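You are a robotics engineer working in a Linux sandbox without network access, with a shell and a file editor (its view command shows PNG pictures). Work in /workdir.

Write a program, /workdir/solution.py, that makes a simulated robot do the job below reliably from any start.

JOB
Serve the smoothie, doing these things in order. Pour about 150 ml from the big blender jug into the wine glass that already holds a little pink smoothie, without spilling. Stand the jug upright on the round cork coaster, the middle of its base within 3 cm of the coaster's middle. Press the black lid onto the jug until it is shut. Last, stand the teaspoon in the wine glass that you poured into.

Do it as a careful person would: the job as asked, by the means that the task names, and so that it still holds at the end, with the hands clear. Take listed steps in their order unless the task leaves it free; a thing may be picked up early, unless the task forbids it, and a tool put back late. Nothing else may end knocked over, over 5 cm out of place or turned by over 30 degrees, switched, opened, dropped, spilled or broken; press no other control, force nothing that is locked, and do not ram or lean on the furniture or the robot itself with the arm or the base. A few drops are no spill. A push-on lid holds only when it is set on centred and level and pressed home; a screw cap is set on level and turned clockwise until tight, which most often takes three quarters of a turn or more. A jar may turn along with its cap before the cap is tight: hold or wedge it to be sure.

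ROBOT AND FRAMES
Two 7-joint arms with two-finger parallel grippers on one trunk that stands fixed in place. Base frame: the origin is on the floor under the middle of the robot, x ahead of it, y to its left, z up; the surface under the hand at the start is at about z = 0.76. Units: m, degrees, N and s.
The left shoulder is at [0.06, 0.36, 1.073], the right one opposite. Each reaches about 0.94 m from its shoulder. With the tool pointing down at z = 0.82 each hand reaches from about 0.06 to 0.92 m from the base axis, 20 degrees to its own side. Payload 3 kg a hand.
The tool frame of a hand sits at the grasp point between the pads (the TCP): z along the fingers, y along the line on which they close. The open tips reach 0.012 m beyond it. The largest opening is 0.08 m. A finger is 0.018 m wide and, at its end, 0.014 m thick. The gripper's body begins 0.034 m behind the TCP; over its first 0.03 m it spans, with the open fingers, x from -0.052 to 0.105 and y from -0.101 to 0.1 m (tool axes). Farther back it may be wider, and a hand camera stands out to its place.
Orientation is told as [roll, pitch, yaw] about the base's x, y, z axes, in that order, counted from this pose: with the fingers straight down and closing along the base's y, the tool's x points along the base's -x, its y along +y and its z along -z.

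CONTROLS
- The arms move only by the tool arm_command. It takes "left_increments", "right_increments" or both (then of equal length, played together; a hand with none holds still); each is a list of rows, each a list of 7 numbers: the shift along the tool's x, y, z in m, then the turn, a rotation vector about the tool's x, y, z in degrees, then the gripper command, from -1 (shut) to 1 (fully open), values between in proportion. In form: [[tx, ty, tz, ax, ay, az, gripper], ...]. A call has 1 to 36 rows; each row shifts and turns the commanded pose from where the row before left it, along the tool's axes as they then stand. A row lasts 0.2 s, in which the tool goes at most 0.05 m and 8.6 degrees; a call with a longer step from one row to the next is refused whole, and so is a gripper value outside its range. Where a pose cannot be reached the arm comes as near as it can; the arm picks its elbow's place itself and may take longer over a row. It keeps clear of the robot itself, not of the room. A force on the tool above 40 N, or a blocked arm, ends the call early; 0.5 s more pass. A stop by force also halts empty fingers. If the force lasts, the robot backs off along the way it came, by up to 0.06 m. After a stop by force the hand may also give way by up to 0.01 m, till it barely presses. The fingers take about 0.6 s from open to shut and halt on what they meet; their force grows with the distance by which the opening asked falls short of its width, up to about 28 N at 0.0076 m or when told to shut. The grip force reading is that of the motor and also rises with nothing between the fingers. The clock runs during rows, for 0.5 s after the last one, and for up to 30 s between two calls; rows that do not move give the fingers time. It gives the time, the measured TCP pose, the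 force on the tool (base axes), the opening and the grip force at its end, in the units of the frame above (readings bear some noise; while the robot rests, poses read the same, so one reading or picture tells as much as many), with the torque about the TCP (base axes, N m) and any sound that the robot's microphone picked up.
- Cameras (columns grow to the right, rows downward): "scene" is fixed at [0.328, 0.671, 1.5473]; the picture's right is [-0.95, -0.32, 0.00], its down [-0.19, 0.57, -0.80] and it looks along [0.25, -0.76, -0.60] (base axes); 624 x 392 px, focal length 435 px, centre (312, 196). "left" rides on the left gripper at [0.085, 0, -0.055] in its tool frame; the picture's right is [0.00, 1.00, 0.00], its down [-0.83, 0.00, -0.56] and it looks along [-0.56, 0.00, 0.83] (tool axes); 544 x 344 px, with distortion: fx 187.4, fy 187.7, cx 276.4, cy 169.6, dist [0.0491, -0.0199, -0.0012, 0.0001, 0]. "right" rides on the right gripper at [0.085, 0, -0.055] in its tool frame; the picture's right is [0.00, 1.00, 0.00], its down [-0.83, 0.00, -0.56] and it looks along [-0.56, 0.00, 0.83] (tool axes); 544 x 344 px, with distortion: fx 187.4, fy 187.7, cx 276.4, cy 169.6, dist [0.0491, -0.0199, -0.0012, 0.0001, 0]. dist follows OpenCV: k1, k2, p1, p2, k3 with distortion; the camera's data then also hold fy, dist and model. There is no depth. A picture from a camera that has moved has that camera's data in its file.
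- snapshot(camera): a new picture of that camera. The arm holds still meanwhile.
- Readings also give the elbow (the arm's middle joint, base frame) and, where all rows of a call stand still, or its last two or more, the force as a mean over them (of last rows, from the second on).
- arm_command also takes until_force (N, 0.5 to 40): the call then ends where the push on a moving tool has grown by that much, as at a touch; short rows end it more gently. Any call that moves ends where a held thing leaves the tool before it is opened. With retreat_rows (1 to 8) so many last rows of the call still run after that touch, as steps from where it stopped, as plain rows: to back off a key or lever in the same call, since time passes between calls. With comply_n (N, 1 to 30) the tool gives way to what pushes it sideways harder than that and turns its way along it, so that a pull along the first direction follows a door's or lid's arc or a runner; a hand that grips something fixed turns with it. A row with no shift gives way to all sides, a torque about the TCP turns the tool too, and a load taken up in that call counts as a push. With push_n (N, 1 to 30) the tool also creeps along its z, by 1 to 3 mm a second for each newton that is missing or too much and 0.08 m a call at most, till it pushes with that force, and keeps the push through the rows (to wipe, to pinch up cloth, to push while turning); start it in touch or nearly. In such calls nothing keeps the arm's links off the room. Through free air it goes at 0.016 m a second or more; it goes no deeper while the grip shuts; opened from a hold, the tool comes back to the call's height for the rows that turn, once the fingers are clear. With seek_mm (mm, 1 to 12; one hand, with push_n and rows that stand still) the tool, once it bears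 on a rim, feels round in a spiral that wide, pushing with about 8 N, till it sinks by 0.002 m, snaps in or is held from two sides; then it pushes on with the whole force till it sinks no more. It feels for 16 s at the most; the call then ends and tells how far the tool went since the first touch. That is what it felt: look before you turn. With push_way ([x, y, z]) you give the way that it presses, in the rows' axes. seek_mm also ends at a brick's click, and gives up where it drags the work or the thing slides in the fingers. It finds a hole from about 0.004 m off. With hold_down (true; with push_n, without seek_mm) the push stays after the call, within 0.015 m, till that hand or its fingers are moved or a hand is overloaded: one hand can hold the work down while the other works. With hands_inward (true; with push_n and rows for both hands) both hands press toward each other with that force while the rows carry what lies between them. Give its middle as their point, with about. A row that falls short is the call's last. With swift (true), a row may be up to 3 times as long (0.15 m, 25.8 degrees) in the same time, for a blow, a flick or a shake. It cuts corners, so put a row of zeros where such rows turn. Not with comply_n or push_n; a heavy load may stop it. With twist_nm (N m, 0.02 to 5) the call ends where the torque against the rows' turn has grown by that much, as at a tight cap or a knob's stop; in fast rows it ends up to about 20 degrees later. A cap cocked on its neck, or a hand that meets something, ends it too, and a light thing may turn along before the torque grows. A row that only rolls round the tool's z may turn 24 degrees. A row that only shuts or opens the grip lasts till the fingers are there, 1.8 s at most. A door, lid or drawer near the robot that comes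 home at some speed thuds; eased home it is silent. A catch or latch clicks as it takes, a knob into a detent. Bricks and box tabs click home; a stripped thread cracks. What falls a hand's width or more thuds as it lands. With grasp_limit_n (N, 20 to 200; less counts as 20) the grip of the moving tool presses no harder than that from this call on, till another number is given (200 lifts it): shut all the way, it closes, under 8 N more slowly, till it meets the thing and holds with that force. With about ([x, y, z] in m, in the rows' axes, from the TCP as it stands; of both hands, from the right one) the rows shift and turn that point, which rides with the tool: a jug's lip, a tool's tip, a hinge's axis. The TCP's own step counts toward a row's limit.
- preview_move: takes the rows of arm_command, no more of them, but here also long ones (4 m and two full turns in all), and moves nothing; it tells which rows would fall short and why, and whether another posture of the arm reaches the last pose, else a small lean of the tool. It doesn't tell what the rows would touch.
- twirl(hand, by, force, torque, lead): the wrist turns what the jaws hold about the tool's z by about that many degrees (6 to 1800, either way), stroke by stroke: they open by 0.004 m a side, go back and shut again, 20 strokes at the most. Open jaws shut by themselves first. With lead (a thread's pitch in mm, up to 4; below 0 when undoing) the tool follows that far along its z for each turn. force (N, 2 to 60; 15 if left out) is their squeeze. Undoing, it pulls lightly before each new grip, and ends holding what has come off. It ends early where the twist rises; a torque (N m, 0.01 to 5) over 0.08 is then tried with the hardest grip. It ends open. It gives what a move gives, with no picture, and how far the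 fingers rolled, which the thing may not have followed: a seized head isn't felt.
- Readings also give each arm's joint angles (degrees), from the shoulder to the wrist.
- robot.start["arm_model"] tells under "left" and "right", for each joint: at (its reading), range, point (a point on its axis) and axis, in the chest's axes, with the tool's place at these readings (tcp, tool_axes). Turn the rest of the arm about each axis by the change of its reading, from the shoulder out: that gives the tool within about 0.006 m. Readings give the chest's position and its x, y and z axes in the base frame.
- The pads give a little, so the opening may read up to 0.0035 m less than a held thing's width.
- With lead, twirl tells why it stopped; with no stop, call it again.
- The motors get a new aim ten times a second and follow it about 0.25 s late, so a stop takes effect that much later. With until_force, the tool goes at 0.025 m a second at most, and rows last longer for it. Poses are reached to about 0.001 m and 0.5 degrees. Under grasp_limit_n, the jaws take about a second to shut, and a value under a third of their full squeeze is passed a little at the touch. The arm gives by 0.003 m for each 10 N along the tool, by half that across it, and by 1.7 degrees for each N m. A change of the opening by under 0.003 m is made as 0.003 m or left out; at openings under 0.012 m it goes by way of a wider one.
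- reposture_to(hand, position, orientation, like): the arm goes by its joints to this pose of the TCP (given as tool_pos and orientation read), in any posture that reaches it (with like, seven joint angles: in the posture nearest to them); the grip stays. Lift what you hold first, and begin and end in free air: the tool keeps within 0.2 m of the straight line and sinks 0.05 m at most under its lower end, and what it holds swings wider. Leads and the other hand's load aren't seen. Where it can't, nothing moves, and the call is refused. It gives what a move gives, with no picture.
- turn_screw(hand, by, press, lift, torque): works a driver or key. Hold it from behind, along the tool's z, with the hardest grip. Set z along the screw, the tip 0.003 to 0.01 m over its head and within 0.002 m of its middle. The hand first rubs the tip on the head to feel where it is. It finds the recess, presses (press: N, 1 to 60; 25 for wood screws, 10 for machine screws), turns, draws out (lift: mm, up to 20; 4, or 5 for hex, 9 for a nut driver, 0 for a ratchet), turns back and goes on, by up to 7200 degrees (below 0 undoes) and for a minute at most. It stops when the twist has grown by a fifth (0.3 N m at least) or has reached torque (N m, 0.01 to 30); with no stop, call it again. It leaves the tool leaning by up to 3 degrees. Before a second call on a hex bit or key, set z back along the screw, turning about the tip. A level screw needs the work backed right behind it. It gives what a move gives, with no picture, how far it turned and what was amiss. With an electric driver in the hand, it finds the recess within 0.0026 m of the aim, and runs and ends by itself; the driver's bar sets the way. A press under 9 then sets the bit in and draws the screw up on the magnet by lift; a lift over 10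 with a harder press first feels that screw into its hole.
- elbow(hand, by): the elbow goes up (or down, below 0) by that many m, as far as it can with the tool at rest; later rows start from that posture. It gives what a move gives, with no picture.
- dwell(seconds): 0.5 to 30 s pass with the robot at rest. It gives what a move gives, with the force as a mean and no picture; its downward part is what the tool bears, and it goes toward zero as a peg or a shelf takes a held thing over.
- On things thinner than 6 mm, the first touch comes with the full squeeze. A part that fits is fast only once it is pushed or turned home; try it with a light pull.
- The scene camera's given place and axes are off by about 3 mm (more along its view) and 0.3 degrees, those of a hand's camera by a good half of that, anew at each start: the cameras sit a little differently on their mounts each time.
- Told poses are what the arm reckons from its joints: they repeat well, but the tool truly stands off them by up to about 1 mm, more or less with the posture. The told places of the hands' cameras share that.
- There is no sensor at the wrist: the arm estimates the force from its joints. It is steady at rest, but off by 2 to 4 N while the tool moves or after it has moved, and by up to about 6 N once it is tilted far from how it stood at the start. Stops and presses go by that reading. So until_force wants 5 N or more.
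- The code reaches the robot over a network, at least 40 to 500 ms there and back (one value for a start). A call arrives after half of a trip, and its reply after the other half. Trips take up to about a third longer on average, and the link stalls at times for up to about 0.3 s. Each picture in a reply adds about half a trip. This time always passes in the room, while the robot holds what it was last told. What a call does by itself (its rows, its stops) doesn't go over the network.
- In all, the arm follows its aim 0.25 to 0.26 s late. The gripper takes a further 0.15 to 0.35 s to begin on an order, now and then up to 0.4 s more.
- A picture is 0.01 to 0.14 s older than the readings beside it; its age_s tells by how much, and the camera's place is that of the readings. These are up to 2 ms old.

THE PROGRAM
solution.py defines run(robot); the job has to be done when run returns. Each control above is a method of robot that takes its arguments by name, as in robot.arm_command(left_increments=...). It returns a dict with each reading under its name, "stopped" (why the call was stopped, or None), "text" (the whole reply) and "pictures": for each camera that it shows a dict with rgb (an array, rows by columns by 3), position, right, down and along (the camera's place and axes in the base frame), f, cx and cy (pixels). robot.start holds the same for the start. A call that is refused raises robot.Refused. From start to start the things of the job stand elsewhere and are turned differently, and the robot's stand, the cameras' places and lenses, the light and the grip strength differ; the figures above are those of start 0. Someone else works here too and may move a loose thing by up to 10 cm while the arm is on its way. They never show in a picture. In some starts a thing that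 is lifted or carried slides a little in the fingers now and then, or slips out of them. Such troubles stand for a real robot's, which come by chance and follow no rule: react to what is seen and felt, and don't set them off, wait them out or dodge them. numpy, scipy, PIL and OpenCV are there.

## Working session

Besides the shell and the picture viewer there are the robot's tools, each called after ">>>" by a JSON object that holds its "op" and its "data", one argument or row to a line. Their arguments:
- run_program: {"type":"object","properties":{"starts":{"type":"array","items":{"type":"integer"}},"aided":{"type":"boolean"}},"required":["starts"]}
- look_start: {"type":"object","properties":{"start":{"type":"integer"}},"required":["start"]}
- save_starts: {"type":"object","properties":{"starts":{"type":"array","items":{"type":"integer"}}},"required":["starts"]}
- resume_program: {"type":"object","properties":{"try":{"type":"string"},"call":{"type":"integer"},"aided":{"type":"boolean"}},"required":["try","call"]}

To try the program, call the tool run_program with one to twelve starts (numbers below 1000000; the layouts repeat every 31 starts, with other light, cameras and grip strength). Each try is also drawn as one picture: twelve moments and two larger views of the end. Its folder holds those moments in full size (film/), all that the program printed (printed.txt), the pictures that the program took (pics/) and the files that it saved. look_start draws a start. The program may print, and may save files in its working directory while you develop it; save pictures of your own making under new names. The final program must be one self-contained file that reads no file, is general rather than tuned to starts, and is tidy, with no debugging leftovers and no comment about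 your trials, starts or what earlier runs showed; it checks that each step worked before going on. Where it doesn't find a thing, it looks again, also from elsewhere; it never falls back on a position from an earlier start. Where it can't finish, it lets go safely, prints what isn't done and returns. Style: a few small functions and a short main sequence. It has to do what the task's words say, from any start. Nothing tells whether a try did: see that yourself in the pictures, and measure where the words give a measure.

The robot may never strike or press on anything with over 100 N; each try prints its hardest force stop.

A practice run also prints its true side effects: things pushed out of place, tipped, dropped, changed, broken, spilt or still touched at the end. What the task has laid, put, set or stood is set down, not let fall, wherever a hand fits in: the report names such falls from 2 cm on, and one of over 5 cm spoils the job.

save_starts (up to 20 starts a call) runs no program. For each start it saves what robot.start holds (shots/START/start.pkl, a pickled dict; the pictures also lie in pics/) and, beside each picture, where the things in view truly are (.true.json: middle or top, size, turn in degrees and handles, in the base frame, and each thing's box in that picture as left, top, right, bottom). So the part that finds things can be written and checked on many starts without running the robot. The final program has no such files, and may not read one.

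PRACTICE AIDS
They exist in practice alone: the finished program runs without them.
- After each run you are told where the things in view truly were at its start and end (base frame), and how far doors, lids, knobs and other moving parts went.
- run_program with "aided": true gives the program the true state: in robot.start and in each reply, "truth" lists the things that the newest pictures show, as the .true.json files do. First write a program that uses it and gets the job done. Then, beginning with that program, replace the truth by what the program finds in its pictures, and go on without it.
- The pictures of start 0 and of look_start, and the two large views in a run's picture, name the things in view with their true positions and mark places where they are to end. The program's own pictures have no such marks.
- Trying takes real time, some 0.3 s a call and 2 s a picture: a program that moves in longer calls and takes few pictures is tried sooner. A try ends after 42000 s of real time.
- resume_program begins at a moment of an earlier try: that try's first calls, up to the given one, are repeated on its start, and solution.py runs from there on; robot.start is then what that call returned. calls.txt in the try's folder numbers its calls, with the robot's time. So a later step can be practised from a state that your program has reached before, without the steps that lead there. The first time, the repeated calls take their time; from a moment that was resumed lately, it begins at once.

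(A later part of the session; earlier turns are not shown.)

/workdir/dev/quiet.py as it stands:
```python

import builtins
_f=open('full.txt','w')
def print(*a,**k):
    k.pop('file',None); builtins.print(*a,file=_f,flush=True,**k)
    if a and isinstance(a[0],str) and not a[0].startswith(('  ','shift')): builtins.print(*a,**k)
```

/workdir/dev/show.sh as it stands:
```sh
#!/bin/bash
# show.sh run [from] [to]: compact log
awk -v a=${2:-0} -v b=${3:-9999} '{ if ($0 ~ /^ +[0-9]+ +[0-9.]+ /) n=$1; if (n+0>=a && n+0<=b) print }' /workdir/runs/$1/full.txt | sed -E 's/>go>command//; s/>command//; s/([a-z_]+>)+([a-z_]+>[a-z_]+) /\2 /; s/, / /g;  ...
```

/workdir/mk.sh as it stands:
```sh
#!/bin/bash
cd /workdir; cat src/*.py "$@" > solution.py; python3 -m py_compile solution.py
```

```bash
cd /workdir; W=190 dev/show.sh 042_start65 56 72; echo; W=190 dev/show.sh 042_start72 54 69; echo;  W=190 dev/show.sh 045_start65 138 154
```

```text
   58 143.8 lower_over>carry l 7 p [0.3579 0.164 1.0053] q [56 27 2 121 -43 130 28] F [1.8 2.9 -15.3] w 0.0403 26.4  
   61 147.1 lower_over>carry l 5 p [0.3637 0.1679 0.9237] q [54 40 0 114 -38 126 34] F [0.8 2.1 -13.5] w 0.0403 27.0  
   62 148.9 set_down>feel l 9 p [0.3631 0.1679 0.9093] q [54 42 0 113 -38 126 35] F [0.6 3.0 -16.2] w 0.0401 27.5 STOP 5 (left hand): the force on the tool changed by as much 
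   63 150.3 let_go>jaws l 1 p [0.3634 0.167 0.9108] q [55 42 0 113 -38 126 34] F [0.1 1.1 -0.6] w 0.06 0.1  
   64 152.8 set_down>let_go l 4 p [0.3692 0.1012 0.8919] q [58 51 1 97 -36 132 32] F [1.6 3.8 0.8] w 0.06 0.1  
   65 153.8 grasp_jug>jaws l 1 p [0.3692 0.1011 0.8919] q [58 51 1 97 -36 132 32] F [1.8 3.8 0.8] w 0.06 0.1  
   66 156.5 come>rise l 8 p [0.3695 0.101 1.1799] q [58 20 4 104 -54 151 8] F [1.3 4.1 1.3] w 0.06 0.2  
   67 158.6 come>swing l 0 p [0.3452 0.0994 1.1796] q [81 6 -13 117 -53 133 -38] F [2.0 4.3 0.5] w 0.06 0.1  
   68 166.7 ease>feel l 36 p [0.3458 0.0989 0.9992] q [79 23 -14 121 -42 116 -23] F [1.1 1.2 1.2] w 0.06 0.1  
   69 171.4 ease>feel l 19 p [0.3466 0.0983 0.9041] q [78 35 -13 118 -38 108 -18] F [1.2 2.0 2.8] w 0.06 0.0  
   70 172.5 grasp_jug>come l 1 p [0.3449 0.0993 0.9053] q [78 35 -13 118 -38 108 -18] F [1.5 1.5 1.4] w 0.06 0.1  
      find_jug fit 0.52  [0.482 0.176 0.76 ] -0

   56 116.1 lower_over>carry l 7 p [0.5023 0.2004 1.0042] q [75 28 -31 122 -60 102 6] F [-0.9 4.4 -14.9] w 0.0333 33.2  
   59 118.5 lower_over>carry l 5 p [0.5027 0.1986 0.9212] q [72 39 -28 119 -56 97 13] F [0.3 3.4 -9.6] w 0.0333 34.2  
   60 119.4 lower_over>carry l 1 p [0.5011 0.1998 0.917] q [71 40 -27 119 -56 97 11] F [-0.8 5.0 -15.7] w 0.0327 34.0  
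   61 120.2 lower_over>carry l 1 p [0.5023 0.1995 0.9201] q [72 39 -27 119 -56 97 11] F [-1.2 4.3 -16.0] w 0.0327 34.5  
   62 122.1 set_down>feel l 9 p [0.5024 0.1993 0.9032] q [71 42 -27 118 -55 96 13] F [-1.7 4.5 -13.0] w 0.0327 34.2 STOP 6 (left hand): the force on the tool changed by as much 
   63 124.0 let_go>jaws l 1 p [0.5034 0.1993 0.9026] q [70 42 -26 118 -55 96 12] F [-2.0 3.8 0.5] w 0.0597 0.1  
   64 125.5 set_down>let_go l 4 p [0.4838 0.1316 0.8956] q [73 46 -23 109 -50 102 10] F [-1.1 4.2 0.3] w 0.0597 0.0  
   65 126.3 grasp_jug>jaws l 1 p [0.4839 0.1318 0.8954] q [73 46 -23 109 -50 102 10] F [-1.1 4.2 0.3] w 0.0597 0.1  
   66 134.1 ease>feel l 36 p [0.4689 0.1399 0.9043] q [72 34 -18 123 -62 94 -17] F [-1.3 3.2 0.7] w 0.0597 0.0  
   67 135.5 ease>feel l 4 p [0.4674 0.1404 0.9045] q [71 33 -18 125 -63 93 -20] F [-0.7 3.0 1.3] w 0.0597 0.0  
      find_jug fit 0.59  [0.623 0.179 0.76 ] -11

  138 336.3 come>swing l 0 p [0.3831 0.135 1.1801] q [64 -37 1 161 -95 82 -16] F [-0.8 0.2 3.1] w 0.0597 0.0  
  139 344.4 ease>feel l 36 p [0.3832 0.1352 1.0016] q [61 -7 4 163 -97 87 16] F [-1.0 0.3 3.9] w 0.0597 0.0  
  140 349.3 ease>feel l 20 p [0.3827 0.1351 0.902] q [64 15 2 157 -97 90 32] F [-0.7 1.4 3.9] w 0.0597 0.1  
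  141 350.4 grasp_jug>come l 1 p [0.3826 0.1342 0.9051] q [64 14 2 157 -97 89 31] F [-1.2 1.7 2.9] w 0.0597 0.1  
      jug_in_place fit 0.53  [0.517 0.059 0.76 ] -58
  144 352.8 pick_up_upright>grasp_jug l 1 p [0.402 0.1412 0.9048] q [62 15 1 156 -101 89 31] F [-0.1 0.9 3.6] w 0.0597 0.0  
  145 355.8 grasp_jug>feel l 10 p [0.4508 0.1539 0.9048] q [57 16 -4 154 -109 86 31] F [-1.9 1.2 3.8] w 0.0597 0.0  
  146 357.7 take>jaws l 1 p [0.45 0.1548 0.9035] q [57 16 -4 154 -109 85 29] F [-2.7 3.7 2.5] w 0.0315 26.2  
  147 360.3 stand_jug>pick_up_upright l 6 p [0.4507 0.155 0.9342] q [57 9 -4 156 -110 84 27] F [-1.4 1.5 -12.2] w 0.0352 27.1  
  148 361.7 stand_jug>pick_up_upright l 2 p [0.4493 0.1543 0.9334] q [57 9 -4 156 -110 84 25] F [1.2 2.6 -11.6] w 0.0352 26.6  
  149 365.3 pick_up_upright>carry l 11 p [0.4505 0.1559 1.1422] q [55 -29 -5 159 -106 75 -8] F [-0.5 1.1 3.9] w 0.0279 0.1  
  150 366.0 pick_up_upright>carry l 1 p [0.4506 0.1558 1.1399] q [55 -28 -5 159 -107 75 -9] F [-1.0 0.1 2.3] w 0.0 20.9 STOP 1 (left hand): the held thing left the tool; the comman HEARD thu
Trouble: the left hand was stopped in row 1 (left hand): the held thing left the tool; the commanded pose is now the measured one.
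  151 368.6 come>swing r 0 p [0.3993 -0.4799 1.2204] q [-18 -36 -1 131 0 85 -39] F [-1.3 1.4 1.4] w 0.0663 0.1  
  152 371.2 come>swing r 0 p [0.399 -0.4799 1.2202] q [-27 -34 1 130 12 88 -105] F [0.0 -1.0 2.2] w 0.0663 0.0  
      follow [0.07 0.07 0.06 0.07 0.13]
      held tilt 47.0 tcp [-109.   -3.  185.]
PLACE [0.5178 0.0571 0.76  ] -1.0 0.017 0.017
```

```bash
cd /workdir; ./mk.sh dev/log.py dev/quiet.py; nproc
```

```text
2
```

>>> {"op": "run_program", "data": {
  "starts": [139,151,136,129],
  "aided": true
}}

```text
start 139: the program ran to its end; ended at 558 s after 257 calls; force stops 0; side effects: none; picture: runs/051_start139/film.png
truly, at the start (base frame, m): blender jug middle [0.4, -0.192, 0.873], turned 90.0 degrees; wine glass middle [0.741, -0.013, 0.86], turned -57.0 degrees; coaster middle [0.61, 0.057, 0.763], turned 98.0 degrees; teaspoon middle [0.55, -0.383, 0.767], turned -56.0 degrees; wine glass middle [0.675, -0.295, 0.86], turned -90.0 degrees
truly, at the end (base frame, m): blender jug middle [0.59, 0.077, 0.879], turned -40.0 degrees; wine glass middle [0.741, -0.013, 0.86], turned -57.0 degrees; coaster middle [0.611, 0.056, 0.763], turned 98.0 degrees
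truly, parts that move: blender speed dial turns from 0 (shut) to 90 (open) degrees: 0 at the start, 0 to 0 on the way, 0 at the end
GLASSWARE 0.62 0.95 [ 0.67  -0.396  0.76 ] [ 0.674 -0.296  0.76 ]
PLACE [ 0.44 -0.08  0.76] 0.0 0.04 0.023 [ 0.41 -0.16  0.76]
DOWN lean [-0.  0.  0.] gap 0.0033
POUR tilt 60.5 missing 150 miss [-1. -2. -0.]
POUR tilt 64.2 missing 138 miss [ 0.  1. -4.]
POUR tilt 68.1 missing 84 miss [ 0.  0. -5.]
POUR tilt 69.5 missing 41 miss [ 2. 10. -9.]
POUR tilt 71.4 missing 18 miss [ 2.  3. -3.]
POUR tilt 72.7 missing 11 miss [-1.  2. -2.]
POUR tilt 73.6 missing 2 miss [-3.  2. -3.]
PLACE [0.48 0.02 0.76] -0.25 0.036 0.024 [0.61 0.06 0.77]
DOWN lean [-0. 55.  0.] gap 0.0027
DOWN lean [-0. -0.  0.] gap 0.0029
JUG OFF COASTER [ 0.0037 -0.0008  0.    ]
LID hold [-0.0006  0.0006  0.0344]
LID sunk 0.0103 [ 0.0012 -0.0008 -0.0116] snap
SPOON skew 5 True [array([ 0.742, -0.012,  0.76 ]), array([ 0.67 , -0.396,  0.76 ]), array([ 0.674, -0.296,  0.76 ])]
REFUSED 241 reposture_to it found no way there; nothing moved 
The smoothie is served.

start 151: the program ran to its end; ended at 557 s after 272 calls; force stops 0; side effects: jug tipped; jug on the floor; spilled 88 ml or g; something was spilt; picture: runs/051_start151/film.png
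truly, at the start (base frame, m): blender jug middle [0.468, -0.142, 0.873], turned 90.0 degrees; wine glass middle [0.673, -0.028, 0.86], turned -103.0 degrees; coaster middle [0.583, 0.118, 0.763], turned -169.0 degrees; teaspoon middle [0.565, -0.347, 0.767], turned -15.0 degrees; wine glass middle [0.725, -0.245, 0.86], turned -90.0 degrees
truly, at the end (base frame, m): blender jug middle [0.32, 0.47, 0.049], turned -5.0 degrees; wine glass middle [0.673, -0.028, 0.86], turned -103.0 degrees; coaster middle [0.583, 0.118, 0.763], turned -169.0 degrees; teaspoon middle [0.565, -0.347, 0.767], turned -15.0 degrees; wine glass middle [0.725, -0.245, 0.86], turned -90.0 degrees; shot glass of chia seeds middle [0.778, -0.108, 0.798], turned -90.0 degrees; shot glass of sesame seeds middle [0.841, -0.063, 0.798], turned -90.0 degrees; tall glass middle [0.72, -0.345, 0.835], turned -90.0 degrees
GLASSWARE 0.47 0.92 [ 0.722 -0.344  0.76 ] [ 0.726 -0.244  0.76 ]
PLACE [ 0.48 -0.04  0.76] 0.0 0.036 0.033 [ 0.47 -0.11  0.76]
DOWN lean [-0. -2.  0.] gap 0.0004
POUR tilt 60.5 missing 150 miss [-0. -1. -0.]
POUR tilt 63.8 missing 131 miss [-1.  1. -5.]
POUR tilt 67.7 missing 74 miss [ 1.  1. -6.]
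POUR tilt 70.4 missing 26 miss [-1.  1. -4.]
POUR tilt 70.6 missing 16 miss [ 6. 12. -5.]
POUR tilt 72.3 missing 9 miss [ 2.  5. -2.]
PLACE [ 0.48 -0.02  0.76] -0.25 0.035 0.025 [0.58 0.12 0.77]
DOWN lean [-1. 55.  0.] gap 0.0001
Trouble: the right hand can't reach where it should.
DOWN lean [-0. -0.  0.] gap 0.0035
Trouble: the right hand can't reach where it should.
DOWN lean [-0. -1.  0.] gap 0.0034
Trouble: the right hand can't reach where it should.
DOWN lean [ 0. -1.  0.] gap 0.0017
Trouble: the right hand can't reach where it should.
DOWN lean [ 0. -2.  0.] gap 0.0020
Not done: standing the jug on the coaster; pressing the lid on; standing the spoon in the glass.

start 136: the program ran to its end; ended at 658 s after 318 calls; force stops 4, the hardest at 50 N; side effects: none; picture: runs/051_start136/film.png
truly, at the start (base frame, m): blender jug middle [0.482, -0.126, 0.873], turned 90.0 degrees; wine glass middle [0.65, 0.073, 0.86], turned 93.0 degrees; coaster middle [0.404, 0.062, 0.763], turned 135.0 degrees; teaspoon middle [0.391, -0.38, 0.767], turned -112.0 degrees; wine glass middle [0.675, -0.295, 0.86], turned -90.0 degrees; tall glass middle [0.67, -0.395, 0.835], turned -90.0 degrees; shot glass of chia seeds middle [0.729, -0.158, 0.798], turned -90.0 degrees
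truly, at the end (base frame, m): blender jug middle [0.377, 0.078, 0.879], turned -24.0 degrees; wine glass middle [0.65, 0.073, 0.86], turned 93.0 degrees; coaster middle [0.408, 0.059, 0.763], turned 135.0 degrees; teaspoon middle [0.391, -0.38, 0.767], turned -112.0 degrees
GLASSWARE 0.54 0.94 [ 0.67  -0.396  0.76 ] [ 0.674 -0.296  0.76 ]
PLACE [0.52 0.   0.76] -0.5 0.035 0.046 [ 0.48 -0.09  0.76]
DOWN lean [ 0. -1.  0.] gap 0.0005
POUR tilt 60.2 missing 150 miss [1. 0. 0.]
POUR tilt 63.7 missing 111 miss [-1. -1. -6.]
POUR tilt 67.9 missing 34 miss [ 1.  0. -5.]
POUR tilt 68.5 missing 14 miss [-1.  5. -6.]
POUR tilt 70.2 missing 2 miss [ 3.  7. -4.]
PLACE [0.52 0.02 0.76] -0.5 0.026 0.024 [0.4  0.06 0.77]
DOWN lean [-1. 55.  0.] gap -0.0010
DOWN lean [ 0. -0.  0.] gap 0.0006
Trouble: the left hand can't reach where it should.
REFUSED 171 reposture_to it found no way there; nothing moved 
REFUSED 172 reposture_to it found no way there; nothing moved 
REFUSED 174 reposture_to it found no way there; nothing moved 
DOWN lean [-0.  0.  0.] gap 0.0004
Trouble: the left hand can't reach where it should.
REFUSED 218 reposture_to it found no way there; nothing moved 
REFUSED 219 reposture_to it found no way there; nothing moved 
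REFUSED 221 reposture_to it found no way there; nothing moved 
DOWN lean [-0. -0.  0.] gap -0.0003
Trouble: the left hand can't reach where it should.
REFUSED 264 reposture_to it found no way there; nothing moved 
REFUSED 265 reposture_to it found no way there; nothing moved 
REFUSED 267 reposture_to it found no way there; nothing moved 
DOWN lean [ 0. -1.  0.] gap 0.0032
Trouble: the left hand can't reach where it should.
REFUSED 314 reposture_to it found no way there; nothing moved 
REFUSED 315 reposture_to it found no way there; nothing moved 
REFUSED 317 reposture_to it found no way there; nothing moved 
Not done: standing the jug on the coaster; pressing the lid on; standing the spoon in the glass.

start 129: the program ran to its end; ended at 626 s after 317 calls; force stops 4, the hardest at 58 N; side effects: none; picture: runs/051_start129/film.png
truly, at the start (base frame, m): blender jug middle [0.629, 0.09, 0.873], turned 90.0 degrees; wine glass middle [0.81, 0.057, 0.86], turned 76.0 degrees; coaster middle [0.461, 0.139, 0.763], turned -175.0 degrees; teaspoon middle [0.557, -0.319, 0.767], turned 35.0 degrees; wine glass middle [0.725, -0.245, 0.86], turned -90.0 degrees
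truly, at the end (base frame, m): blender jug middle [0.442, 0.155, 0.878], turned -12.0 degrees; wine glass middle [0.81, 0.057, 0.86], turned 76.0 degrees; coaster middle [0.47, 0.126, 0.763], turned -178.0 degrees; teaspoon middle [0.557, -0.319, 0.767], turned 35.0 degrees
GLASSWARE 0.47 0.91 [ 0.722 -0.344  0.76 ] [ 0.726 -0.244  0.76 ]
PLACE [0.54 0.02 0.76] -0.25 0.038 0.048 [0.64 0.13 0.76]
DOWN lean [-0. -1.  0.] gap 0.0022
POUR tilt 60.2 missing 150 miss [-0. -2. -1.]
POUR tilt 63.4 missing 115 miss [-1.  1. -5.]
POUR tilt 67.9 missing 41 miss [ 3.  2. -6.]
POUR tilt 69.4 missing 19 miss [ 0.  3. -5.]
POUR tilt 70.2 missing 10 miss [ 1.  5. -5.]
PLACE [0.5  0.   0.76] 0.0 0.046 0.017 [0.46 0.14 0.77]
DOWN lean [-2. 55.  0.] gap 0.0029
DOWN lean [-0. -0.  0.] gap 0.0024
Trouble: the left hand can't reach where it should.
DOWN lean [ 0. -0.  0.] gap 0.0049
Trouble: the left hand can't reach where it should.
DOWN lean [ 0. -1.  0.] gap 0.0053
Trouble: the left hand can't reach where it should.
DOWN lean [-0. -0.  0.] gap 0.0048
Trouble: the left hand can't reach where it should.
Not done: standing the jug on the coaster; pressing the lid on; standing the spoon in the glass.
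```

```bash
cd /workdir; grep -n "Trouble" runs/051_start151/full.txt | head -1; awk '/^DOWN lean \[-1. 55/{f=1} f' runs/051_start151/full.txt | sed -E 's/>go>command//; s/>command//; s/([a-z_]+>)+([a-z_]+>[a-z_]+) /\2 /; s/, / /g' | cut -c1-210 | sed -n '14,50p'; echo ....;  W=260 dev/show.sh 051_start151 252 272
```

```text
159:Trouble: the right hand can't reach where it should.
  130 288.3 ease>feel l 36 p [0.3374 0.0407 1.0012] q [66 6 13 146 -80 97 13] F [1.1 1.7 1.6] w 0.0596 0.1  
  131 292.9 ease>feel l 20 p [0.3376 0.0409 0.9018] q [68 23 10 141 -81 97 25] F [-0.9 -0.1 0.5] w 0.0596 0.1  
  132 293.8 grasp_jug>come l 1 p [0.3375 0.0412 0.9049] q [68 23 10 141 -81 96 24] F [2.8 0.4 -1.8] w 0.0596 0.1  
      jug_in_place fit 0.53  [ 0.48  -0.023  0.76 ] -53
  135 295.4 stand_jug>grasp_jug l 1 p [0.3565 0.0484 0.9047] q [67 22 8 142 -83 95 24] F [-0.5 1.1 -0.3] w 0.0596 0.1  
  136 298.1 grasp_jug>feel l 10 p [0.403 0.0683 0.9047] q [63 22 5 142 -90 92 24] F [0.2 -0.1 -0.8] w 0.0596 0.0  
  137 299.5 take>jaws l 1 p [0.4023 0.0678 0.9038] q [63 22 5 142 -90 92 22] F [0.0 0.8 -3.2] w 0.0311 38.0  
  138 302.9 come>swing r 0 p [0.7086 -0.0971 1.1799] q [5 40 22 46 5 102 -106] F [1.8 -2.0 -0.5] w 0.0664 0.0  
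  139 304.0 skim>come r 3 p [0.7283 -0.09 1.1583] q [9 52 22 29 2 107 -105] F [0.8 0.0 1.7] w 0.0664 0.1  
  140 304.8 skim>come r 2 p [0.7294 -0.0896 1.1564] q [10 52 22 27 2 108 -105] F [0.1 0.5 1.7] w 0.0664 0.0  
  141 305.7 skim>come r 2 p [0.7302 -0.0894 1.1539] q [10 53 22 27 2 108 -105] F [0.8 0.5 1.7] w 0.0664 0.1  
Trouble: the right hand can't reach where it should.
  142 307.0 let_go>jaws r 1 p [0.7304 -0.0894 1.1538] q [10 53 22 27 2 108 -105] F [0.8 0.5 1.8] w 0.0605 0.0  
  143 307.8 free_hands>let_go r 4 p [0.7306 -0.0894 1.1553] q [10 53 22 27 2 108 -105] F [0.6 0.7 0.8] w 0.0605 0.1  
  144 308.7 free_hands>let_go r 4 p [0.73 -0.0905 1.1568] q [9 53 22 27 2 108 -105] F [1.0 1.5 -0.3] w 0.0605 0.1  
  145 309.6 free_hands>let_go r 4 p [0.7292 -0.0907 1.1574] q [9 52 22 27 2 108 -105] F [1.8 1.3 -0.7] w 0.0605 0.1  
      follow [0.44 0.3  0.35 0.44 0.07]
      held tilt 0.4 tcp [-120.   -4.  144.]
  148 312.5 lower_over>carry l 1 p [0.4029 0.0682 0.9203] q [63 19 5 143 -90 92 19] F [0.8 0.0 -16.6] w 0.0313 38.1  
  149 313.5 lower_over>carry l 1 p [0.4026 0.0686 0.9195] q [63 19 5 143 -90 92 23] F [1.1 -0.8 -15.7] w 0.0311 38.0  
  150 314.4 lower_over>carry l 1 p [0.4035 0.0674 0.9196] q [63 20 5 143 -89 92 21] F [0.8 0.4 -14.1] w 0.0313 38.0  
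  151 316.0 set_down>feel l 13 p [0.4031 0.0687 0.9068] q [63 22 5 142 -90 92 22] F [-0.3 0.7 -14.7] w 0.0311 37.9 STOP stopped in row 5 (left hand): the force on the tool changed by as much 
DOWN lean [-0. -0.  0.] gap 0.0035
  152 316.8 set_down>carry l 1 p [0.4022 0.0672 0.9055] q [63 23 5 142 -89 93 23] F [0.0 3.6 -6.4] w 0.0311 37.6  
  153 317.7 set_down>carry l 1 p [0.402 0.0682 0.9045] q [63 22 5 142 -89 93 23] F [-1.6 2.7 -4.5] w 0.0307 38.1  
  154 320.0 let_go>jaws l 1 p [0.4012 0.067 0.9052] q [63 23 5 142 -90 93 23] F [-2.3 0.1 -2.3] w 0.0596 0.1  
  155 321.5 set_down>let_go l 4 p [0.3382 0.04 0.9018] q [68 24 11 140 -80 97 22] F [0.9 1.3 -0.7] w 0.0596 0.1  
  156 322.4 set_down>let_go l 1 p [0.3376 0.0398 0.9036] q [68 24 11 140 -81 98 24] F [1.4 0.8 -1.4] w 0.0596 0.2  
  157 324.6 come>rise l 7 p [0.3359 0.0387 1.1809] q [66 -17 13 144 -80 98 -14] F [0.1 0.1 -1.1] w 0.0596 0.0  
  158 325.4 come>rise l 1 p [0.338 0.0394 1.1794] q [66 -17 13 144 -81 98 -13] F [-0.4 0.4 -0.4] w 0.0596 0.1  
  159 328.8 come>swing l 0 p [0.3999 0.4799 1.2201] q [-18 -36 -1 131 0 85 -39] F [1.0 -2.9 -1.1] w 0.0596 0.0  
  160 329.8 come>rise r 1 p [0.7101 -0.0992 1.1809] q [5 41 23 45 4 102 -106] F [2.3 0.7 -1.1] w 0.0605 0.0  
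  161 335.4 come>swing r 0 p [0.4174 0.0552 1.1802] q [34 -3 14 106 1 77 100] F [0.8 -1.1 -0.8] w 0.0605 0.1  
  162 341.1 ease>feel r 25 p [0.4176 0.0552 1.0598] q [34 1 15 119 0 60 100] F [0.4 -1.3 2.0] w 0.0605 0.0  
      find_jug fit 0.67  [ 0.462 -0.036  0.76 ] -60
  164 345.1 ease>feel r 9 p [0.411 0.0508 1.0597] q [34 -1 15 121 0 60 109] F [1.1 -0.6 -0.5] w 0.0605 0.0  
      find_jug fit 0.65  [ 0.462 -0.036  0.76 ] -59
....
  252 529.6 grasp_jug>feel l 10 p [0.388 0.0576 0.9049] q [65 14 1 157 -118 85 32] F [-0.3 0.7 -0.7] w 0.0603 0.1  
  253 530.9 take>jaws l 1 p [0.387 0.0586 0.9031] q [65 14 1 157 -118 85 30] F [-0.9 4.7 -2.0] w 0.0311 37.7  
  254 534.1 come>swing r 0 p [0.7095 -0.0976 1.1797] q [6 40 22 45 5 102 -106] F [-0.4 -1.7 1.3] w 0.0605 0.2  
  255 535.1 skim>come r 3 p [0.7276 -0.0892 1.159] q [9 50 21 32 4 106 -106] F [0.3 -1.0 0.4] w 0.0605 0.1  
  256 536.0 skim>come r 2 p [0.7296 -0.0885 1.1565] q [11 54 21 24 3 109 -105] F [0.5 0.0 0.5] w 0.0605 0.0  
  257 536.9 skim>come r 1 p [0.7302 -0.0882 1.1539] q [11 55 21 22 2 110 -105] F [0.8 0.5 0.7] w 0.0605 0.0  
Trouble: the right hand can't reach where it should.
  258 537.8 let_go>jaws r 1 p [0.7303 -0.0884 1.1536] q [11 55 21 22 2 110 -105] F [0.8 0.4 0.8] w 0.0605 0.0  
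  259 538.8 free_hands>let_go r 4 p [0.7298 -0.0898 1.1564] q [10 54 21 25 3 109 -105] F [1.2 1.0 -0.1] w 0.0605 0.0  
  260 539.7 free_hands>let_go r 4 p [0.7297 -0.0914 1.1596] q [10 54 21 24 2 109 -105] F [0.7 0.7 0.4] w 0.0605 0.0  
  261 540.6 free_hands>let_go r 4 p [0.7296 -0.0913 1.1609] q [10 53 21 26 3 108 -105] F [0.1 0.3 0.3] w 0.0605 0.0  
      follow [0.42 0.28 0.31 0.42 0.16]
      held tilt 0.4 tcp [-117.   -4.  144.]
  264 543.7 lower_over>carry l 1 p [0.3889 0.0575 0.9207] q [65 11 1 158 -118 84 28] F [0.0 0.5 -14.7] w 0.0311 38.4  
  265 545.5 set_down>feel l 12 p [0.3892 0.0567 0.904] q [68 15 -2 156 -118 85 32] F [0.5 0.1 -13.2] w 0.0311 38.3 STOP 5 (left hand): the force on the tool changed by as much 
DOWN lean [ 0. -2.  0.] gap 0.0020
  266 546.4 set_down>carry l 1 p [0.3891 0.0569 0.9047] q [68 14 -2 156 -118 84 31] F [0.8 -1.0 -11.4] w 0.0307 38.3  
  267 547.2 set_down>carry l 1 p [0.3881 0.0573 0.9048] q [68 14 -2 156 -118 85 30] F [-0.3 0.8 -8.1] w 0.0302 37.5  
  268 549.3 let_go>jaws l 1 p [0.3867 0.0573 0.9048] q [68 14 -2 157 -118 86 31] F [-1.9 2.0 -2.6] w 0.0601 0.0  
  269 550.8 set_down>let_go l 4 p [0.3177 0.0619 0.9051] q [73 12 5 161 -105 88 30] F [0.0 0.9 -2.6] w 0.0601 0.0  
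  270 551.7 set_down>let_go l 1 p [0.3173 0.0622 0.9044] q [73 12 5 161 -106 89 32] F [-1.5 0.2 -2.0] w 0.0601 0.0  
  271 553.9 come>rise l 7 p [0.3183 0.0635 1.1804] q [73 -43 1 165 -100 72 -18] F [-0.1 0.9 -2.2] w 0.0601 0.0  HEARD thud thud
  272 557.3 come>swing l 0 p [0.3998 0.4797 1.22] q [-18 -36 -1 130 0 85 -39] F [-0.6 -1.6 -0.6] w 0.0601 0.1  
Not done: standing the jug on the coaster; pressing the lid on; standing the spoon in the glass.
```

```bash
cd /workdir; W=230 dev/show.sh 051_start136 150 180; echo; grep -n -B14 -A12 -m1 "Trouble" runs/051_start129/full.txt | sed -E 's/>go>command//; s/>command//; s/([a-z_]+>)+([a-z_]+>[a-z_]+) /\2 /; s/, / /g' | cut -c1-230
```

```text
  150 340.7 skim>carry l 4 p [0.4234 0.1171 0.9256] q [63 19 0 148 -96 95 32] F [1.4 -0.8 -14.9] w 0.0367 22.5  
      follow [0.4  0.23 0.29 0.41 0.12]
      held tilt 2.8 tcp [-119.   -3.  142.]
      find_coaster fit 0.37  [0.402 0.064 0.766] 0
  153 351.3 skim>feel l 36 p [0.3073 0.1117 0.9247] q [68 28 7 131 -52 113 32] F [0.4 0.0 -14.9] w 0.037 23.1  
  154 352.7 skim>feel l 3 p [0.2983 0.1116 0.9246] q [68 29 7 129 -49 115 33] F [1.7 -0.4 -13.5] w 0.037 22.6  
      follow [0.34 0.23 0.22 0.33 0.11]
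      held tilt 0.1 tcp [-120.   -7.  144.]
      find_coaster fit 0.07 NO [0.637 0.085 0.766] 0
      follow [0.35 0.23 0.21 0.34 0.1 ]
      held tilt 0.4 tcp [-122.   -9.  144.]
  159 359.4 lower_over>carry l 1 p [0.2868 0.1056 0.9243] q [68 30 7 127 -46 117 33] F [0.1 0.2 -13.4] w 0.037 23.3  
  160 361.2 set_down>feel l 12 p [0.2868 0.1056 0.9101] q [69 32 6 126 -45 115 34] F [1.0 0.3 -14.5] w 0.037 23.3 STOP 5 (left hand): the force on the tool changed by as much 
DOWN lean [ 0. -0.  0.] gap 0.0006
  161 362.6 let_go>jaws l 1 p [0.2868 0.1055 0.9102] q [69 32 6 126 -45 115 34] F [0.4 1.3 1.4] w 0.06 0.0  
  162 364.2 set_down>let_go l 4 p [0.2574 0.0423 0.9011] q [73 40 8 114 -42 121 33] F [0.8 1.1 1.2] w 0.06 0.1  
      find_coaster fit 0.12 NO [ 1.035 -0.075  0.766] 0
  164 367.2 come>rise l 7 p [0.257 0.0424 1.1542] q [72 11 12 117 -52 139 10] F [0.0 -0.1 -0.6] w 0.06 0.1  
  165 368.2 come>rise l 1 p [0.2572 0.0421 1.1546] q [72 11 12 117 -52 139 10] F [0.2 0.8 0.3] w 0.06 0.1  
  166 369.2 come>rise l 1 p [0.2572 0.0421 1.1546] q [72 11 12 117 -52 139 10] F [0.4 0.9 0.2] w 0.06 0.0  
Trouble: the left hand can't reach where it should.
  167 370.2 let_go>jaws l 1 p [0.2572 0.0421 1.1546] q [72 11 12 117 -52 139 10] F [0.3 0.9 0.3] w 0.06 0.1  
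  168 372.0 free_hands>let_go l 4 p [0.2353 -0.0024 1.1481] q [74 18 13 107 -49 143 12] F [2.6 0.7 1.0] w 0.06 0.1 STOP 4 (right hand): the force on the tool passed its limit  
  169 373.2 let_go>jaws r 1 p [0.2927 -0.1814 1.1407] q [35 -63 -4 162 10 64 -40] F [0.8 -1.3 0.9] w 0.0598 0.2  
  170 374.8 free_hands>let_go r 4 p [0.2834 -0.2056 1.2062] q [34 -65 -5 153 9 76 -40] F [-0.1 -1.3 -0.5] w 0.0598 0.1  
REFUSED 171 reposture_to it found no way there; nothing moved 
REFUSED 172 reposture_to it found no way there; nothing moved 
  173 378.1 park>come r 8 p [0.3995 -0.4809 1.2196] q [12 -40 -23 130 -14 87 -30] F [-0.8 -0.5 1.6] w 0.0598 0.1  
REFUSED 174 reposture_to it found no way there; nothing moved 
  175 379.5 park>come r 1 p [0.4004 -0.4789 1.2197] q [13 -40 -23 130 -14 87 -24] F [-0.9 -0.7 1.0] w 0.0598 0.1  
  176 380.6 come>rise l 1 p [0.2362 -0.0014 1.1805] q [74 16 13 106 -52 145 8] F [1.3 0.2 -0.7] w 0.06 0.1  
  177 384.2 come>swing l 0 p [0.3995 0.4805 1.2198] q [-18 -36 -1 130 0 85 -39] F [0.1 0.5 0.6] w 0.06 0.1  
  178 387.8 come>swing r 0 p [0.3114 0.1053 1.1793] q [52 -6 9 109 1 77 85] F [-0.5 -0.4 1.1] w 0.0598 0.1  
  179 393.2 ease>feel r 23 p [0.3118 0.1058 1.0671] q [52 -3 10 122 1 61 86] F [-0.8 -0.3 2.3] w 0.0598 0.1  
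      find_jug fit 0.60  [0.398 0.062 0.766] -23

178-      find_coaster fit 0.09 NO [0.802 0.071 0.766] 0
179-      follow [0.34 0.18 0.21 0.33 0.18]
180-      held tilt 0.6 tcp [-118.   -2.  143.]
181-  160 334.8 lower_over>carry l 1 p [0.3467 0.1656 0.9241] q [58 30 5 128 -48 115 32] F [-1.3 1.7 -11.7] w 0.0376 21.2  
182-  161 336.4 set_down>feel l 12 p [0.3467 0.1661 0.9114] q [58 32 4 128 -48 114 33] F [-0.8 3.0 -11.2] w 0.0376 21.1 STOP stopped in row 4 (left hand): the force on the tool changed by as much 
183-DOWN lean [-0. -0.  0.] gap 0.0024
184-  162 337.2 set_down>carry l 1 p [0.3464 0.1643 0.9105] q [58 32 4 127 -48 114 34] F [-3.9 5.7 -2.7] w 0.0376 21.1  
185-  163 339.3 let_go>jaws l 1 p [0.3462 0.1642 0.9106] q [58 32 4 127 -48 114 34] F [-0.3 1.8 3.5] w 0.0597 0.0  
186-  164 340.8 set_down>let_go l 4 p [0.3278 0.0973 0.8989] q [62 39 6 116 -44 120 32] F [-1.5 3.4 2.0] w 0.0597 0.1  
187-  165 341.7 set_down>let_go l 1 p [0.3279 0.0974 0.8997] q [62 40 6 115 -44 120 33] F [-0.9 2.7 1.5] w 0.0597 0.0  
188-      find_coaster fit 0.09 NO [0.801 0.071 0.766] 0
189-  167 345.6 come>rise l 8 p [0.3277 0.0973 1.1097] q [138 37 -74 125 -39 112 -6] F [-0.9 2.0 2.8] w 0.0597 0.2  
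190-  168 346.4 come>rise l 2 p [0.3278 0.0974 1.1096] q [138 37 -74 125 -39 112 -6] F [-1.2 1.9 2.8] w 0.0597 0.0  
191-  169 347.3 come>rise l 2 p [0.3277 0.0974 1.1096] q [138 37 -74 125 -39 112 -6] F [-1.2 1.6 2.7] w 0.0597 0.0  
192:Trouble: the left hand can't reach where it should.
193-  170 348.2 let_go>jaws l 1 p [0.3278 0.0974 1.1096] q [138 37 -74 125 -39 112 -6] F [-1.0 2.0 2.9] w 0.0597 0.1  
194-  171 349.6 free_hands>let_go l 4 p [0.3188 0.0699 1.1042] q [134 40 -70 119 -36 114 -8] F [0.0 3.9 1.3] w 0.0597 0.0 STOP stopped in row 4 (left hand): the force on the tool passed its limit a 
195-  172 351.1 let_go>jaws r 1 p [0.3509 -0.1077 1.1388] q [21 -43 14 151 24 57 -44] F [0.7 -1.0 0.0] w 0.0604 0.1  
196-  173 352.5 free_hands>let_go r 4 p [0.3418 -0.1289 1.2054] q [20 -47 10 144 21 68 -43] F [1.9 -0.7 0.6] w 0.06 0.1  
197-  174 354.6 come>swing r 0 p [0.3998 -0.4802 1.22] q [-18 -36 -1 131 0 85 -39] F [1.6 0.5 -2.2] w 0.06 0.1  
198-  175 355.8 come>rise l 2 p [0.3194 0.0705 1.1799] q [140 34 -78 117 -43 120 -13] F [-1.3 2.7 2.3] w 0.0597 0.1  
199-  176 361.1 come>swing l 0 p [0.4 0.4801 1.2199] q [-18 -36 -1 131 0 85 -39] F [-0.4 -1.0 1.5] w 0.0597 0.1  
200-  177 364.6 come>swing r 0 p [0.3642 0.1625 1.1796] q [62 8 -3 93 0 79 73] F [1.4 -1.6 -0.3] w 0.06 0.2  
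201-  178 369.9 ease>feel r 23 p [0.3649 0.162 1.0672] q [61 10 -2 106 0 64 73] F [1.2 -1.7 0.5] w 0.06 0.0  
202-      find_jug fit 0.61  [0.467 0.143 0.766] -13
203-  180 372.5 come>rise r 3 p [0.3643 0.1623 1.1809] q [60 8 -1 93 0 80 73] F [1.2 -1.6 -0.4] w 0.06 0.1  
204-  181 377.7 come>swing r 0 p [0.4 -0.4797 1.2205] q [-26 -33 0 129 11 89 -110] F [1.4 -0.5 1.2] w 0.06 0.0  
```

View /workdir/runs/051_start151/film.png

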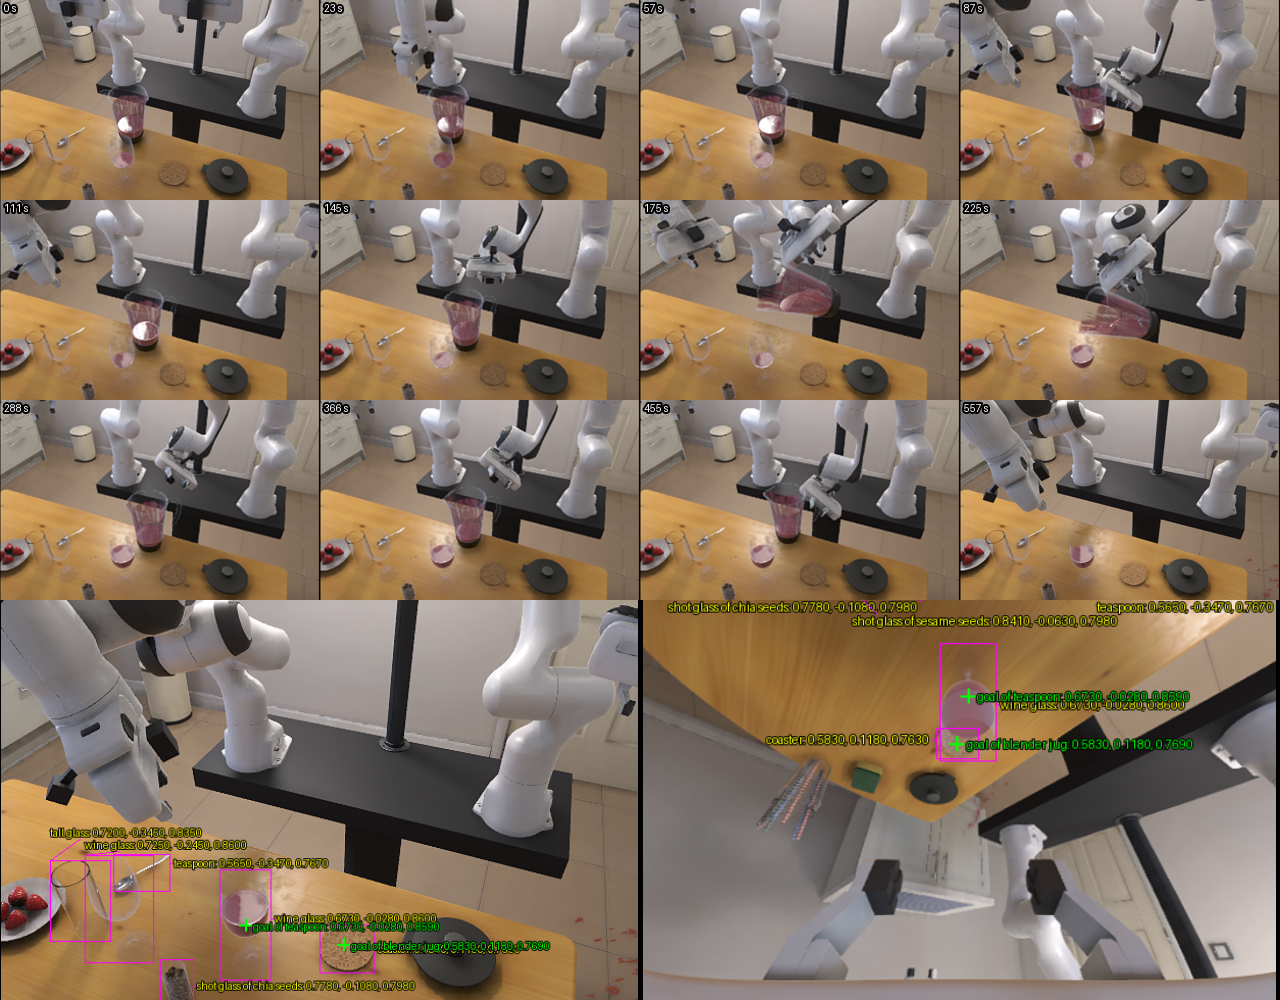

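```bash
cd /workdir; grep -E "jug_in_place|find_jug" runs/051_start151/full.txt | tail -12; cat dev/v1.py; cat dev/kin.py; grep -E "^ +(15[3-9]|19[0-9]|23[0-9]) .*(rise|let_go)" runs/051_start151/full.txt | sed -E 's/>go>command//; s/>command//; s/([a-z_]+>)+([a-z_]+>[a-z_]+) /\2 /; s/, / /g' | cut -c1-170
```

```text
      jug_in_place fit 0.54  [ 0.479 -0.037  0.76 ] -47
      find_jug fit 0.64  [ 0.48  -0.023  0.76 ] -51
      jug_in_place fit 0.53  [ 0.48  -0.023  0.76 ] -53
      find_jug fit 0.67  [ 0.462 -0.036  0.76 ] -60
      find_jug fit 0.65  [ 0.462 -0.036  0.76 ] -59
      jug_in_place fit 0.59  [ 0.461 -0.035  0.76 ] -60
      find_jug fit 0.55  [ 0.44  -0.047  0.76 ] -69
      find_jug fit 0.56  [ 0.44  -0.047  0.76 ] -69
      jug_in_place fit 0.53  [ 0.439 -0.047  0.76 ] -70
      find_jug fit 0.61  [ 0.416 -0.057  0.76 ] -78
      find_jug fit 0.55  [ 0.416 -0.057  0.76 ] -78
      jug_in_place fit 0.54  [ 0.417 -0.057  0.76 ] -78
from lab import *
run=sys.argv[1]; pats=sys.argv[2].split(','); ims=[]
for e in load_run(run):
    if any((p==str(e['n'])) if p.isdigit() else (p in e['where']) for p in pats): ims.append(label(cv2.imread(e['file']),'%d %s %s'%(e['n'],e['cam'],e['where'][-40:])))
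grid(ims[-int(sys.argv[4]) if len(sys.argv)>4 else 0:],int(sys.argv[3]) if len(sys.argv)>3 else 3)
import numpy as np, pickle
from scipy.spatial.transform import Rotation as Rot
def skew(a): return np.array([[0,-a[2],a[1]],[a[2],0,-a[0]],[-a[1],a[0],0]])
class Kin:
    def __init__(s,start,h):
        m=start['arm_model'][h]; c=np.array(start['chest position'])
        s.at=np.array(m['at']); s.lim=np.array(m['range']); s.pt=np.array(m['point'])+c
        s.ax=np.array(m['axis']); s.ax/=np.linalg.norm(s.ax,axis=1)[:,None]
        s.tcp=np.array(m['tcp'])+c; s.R=np.array(m['tool_axes']).T
        s.K=[skew(a) for a in s.ax]; s.K2=[k@k for k in s.K]
    def fk(s,q):
        R=np.eye(3); t=np.zeros(3); P=np.zeros((7,3)); A=np.zeros((7,3))
        for i,d in enumerate(np.radians(q-s.at)):
            P[i]=R@s.pt[i]+t; A[i]=R@s.ax[i]
            R=R@(np.eye(3)+np.sin(d)*s.K[i]+(1-np.cos(d))*s.K2[i]); t=P[i]-R@s.pt[i]
        return R@s.tcp+t,R@s.R,P,A
    def ik(s,p,R,q,margin=3,it=60):
        q=np.array(q,float); lo,hi=s.lim[:,0]+margin,s.lim[:,1]-margin
        for k in range(it):
            x,X,P,A=s.fk(q)
            e=np.r_[p-x,0.3*Rot.from_matrix(R@X.T).as_rotvec()]
            if np.linalg.norm(e)<3e-4: return q
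            J=np.r_[np.cross(A,x-P).T,0.3*A.T]
            for _ in range(3):
                dq=np.degrees(J.T@np.linalg.solve(J@J.T+4e-4*np.eye(6),e))
                bad=((q<=lo)&(dq<0))|((q>=hi)&(dq>0))
                if not bad.any(): break
                J[:,bad]=0
            q=np.clip(q+dq*min(1,25/(np.abs(dq).max()+1e-9)),lo,hi)
        return None
    def margin(s,q): return np.minimum(q-s.lim[:,0],s.lim[:,1]-q).min()
  154 320.0 let_go>jaws l 1 p [0.4012 0.067 0.9052] q [63 23 5 142 -90 93 23] F [-2.3 0.1 -2.3] w 0.0596 0.1  
  155 321.5 set_down>let_go l 4 p [0.3382 0.04 0.9018] q [68 24 11 140 -80 97 22] F [0.9 1.3 -0.7] w 0.0596 0.1  
  156 322.4 set_down>let_go l 1 p [0.3376 0.0398 0.9036] q [68 24 11 140 -81 98 24] F [1.4 0.8 -1.4] w 0.0596 0.2  
  157 324.6 come>rise l 7 p [0.3359 0.0387 1.1809] q [66 -17 13 144 -80 98 -14] F [0.1 0.1 -1.1] w 0.0596 0.0  
  158 325.4 come>rise l 1 p [0.338 0.0394 1.1794] q [66 -17 13 144 -81 98 -13] F [-0.4 0.4 -0.4] w 0.0596 0.1  
  194 399.2 let_go>jaws l 1 p [0.3948 0.0654 0.9034] q [73 20 -4 147 -96 88 26] F [-2.5 0.9 -2.6] w 0.0601 0.1  
  195 400.7 set_down>let_go l 4 p [0.3296 0.0467 0.9016] q [77 20 2 147 -85 92 24] F [1.3 2.4 -0.3] w 0.0601 0.0  
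  196 401.5 set_down>let_go l 1 p [0.3268 0.0468 0.9028] q [78 20 2 147 -86 93 25] F [1.7 1.1 -0.7] w 0.0601 0.1  
  197 403.6 come>rise l 7 p [0.3264 0.048 1.1799] q [78 -24 3 151 -86 94 -15] F [1.2 1.2 -1.6] w 0.0601 0.0  
  199 408.4 come>rise r 1 p [0.7098 -0.0993 1.1805] q [4 41 25 46 3 102 -106] F [0.1 -1.0 0.7] w 0.0605 0.1  
  232 475.5 let_go>jaws l 1 p [0.393 0.0639 0.9035] q [72 17 -5 152 -106 85 30] F [-2.3 2.7 -2.5] w 0.0603 0.1  
  233 477.7 set_down>let_go l 4 p [0.3245 0.0556 0.9037] q [77 15 2 154 -95 88 28] F [2.0 0.7 -1.5] w 0.0603 0.0  
  234 478.6 set_down>let_go l 1 p [0.3236 0.0579 0.9036] q [77 16 2 155 -95 89 30] F [2.1 -0.1 -1.7] w 0.0603 0.1  
  235 480.6 come>rise l 7 p [0.3227 0.0572 1.1803] q [78 -34 1 158 -93 84 -16] F [0.0 0.8 -2.1] w 0.0603 0.2  
  237 485.2 come>rise r 1 p [0.7096 -0.0988 1.1803] q [5 40 22 46 5 102 -106] F [0.8 1.5 -0.5] w 0.0605 0.1  
```

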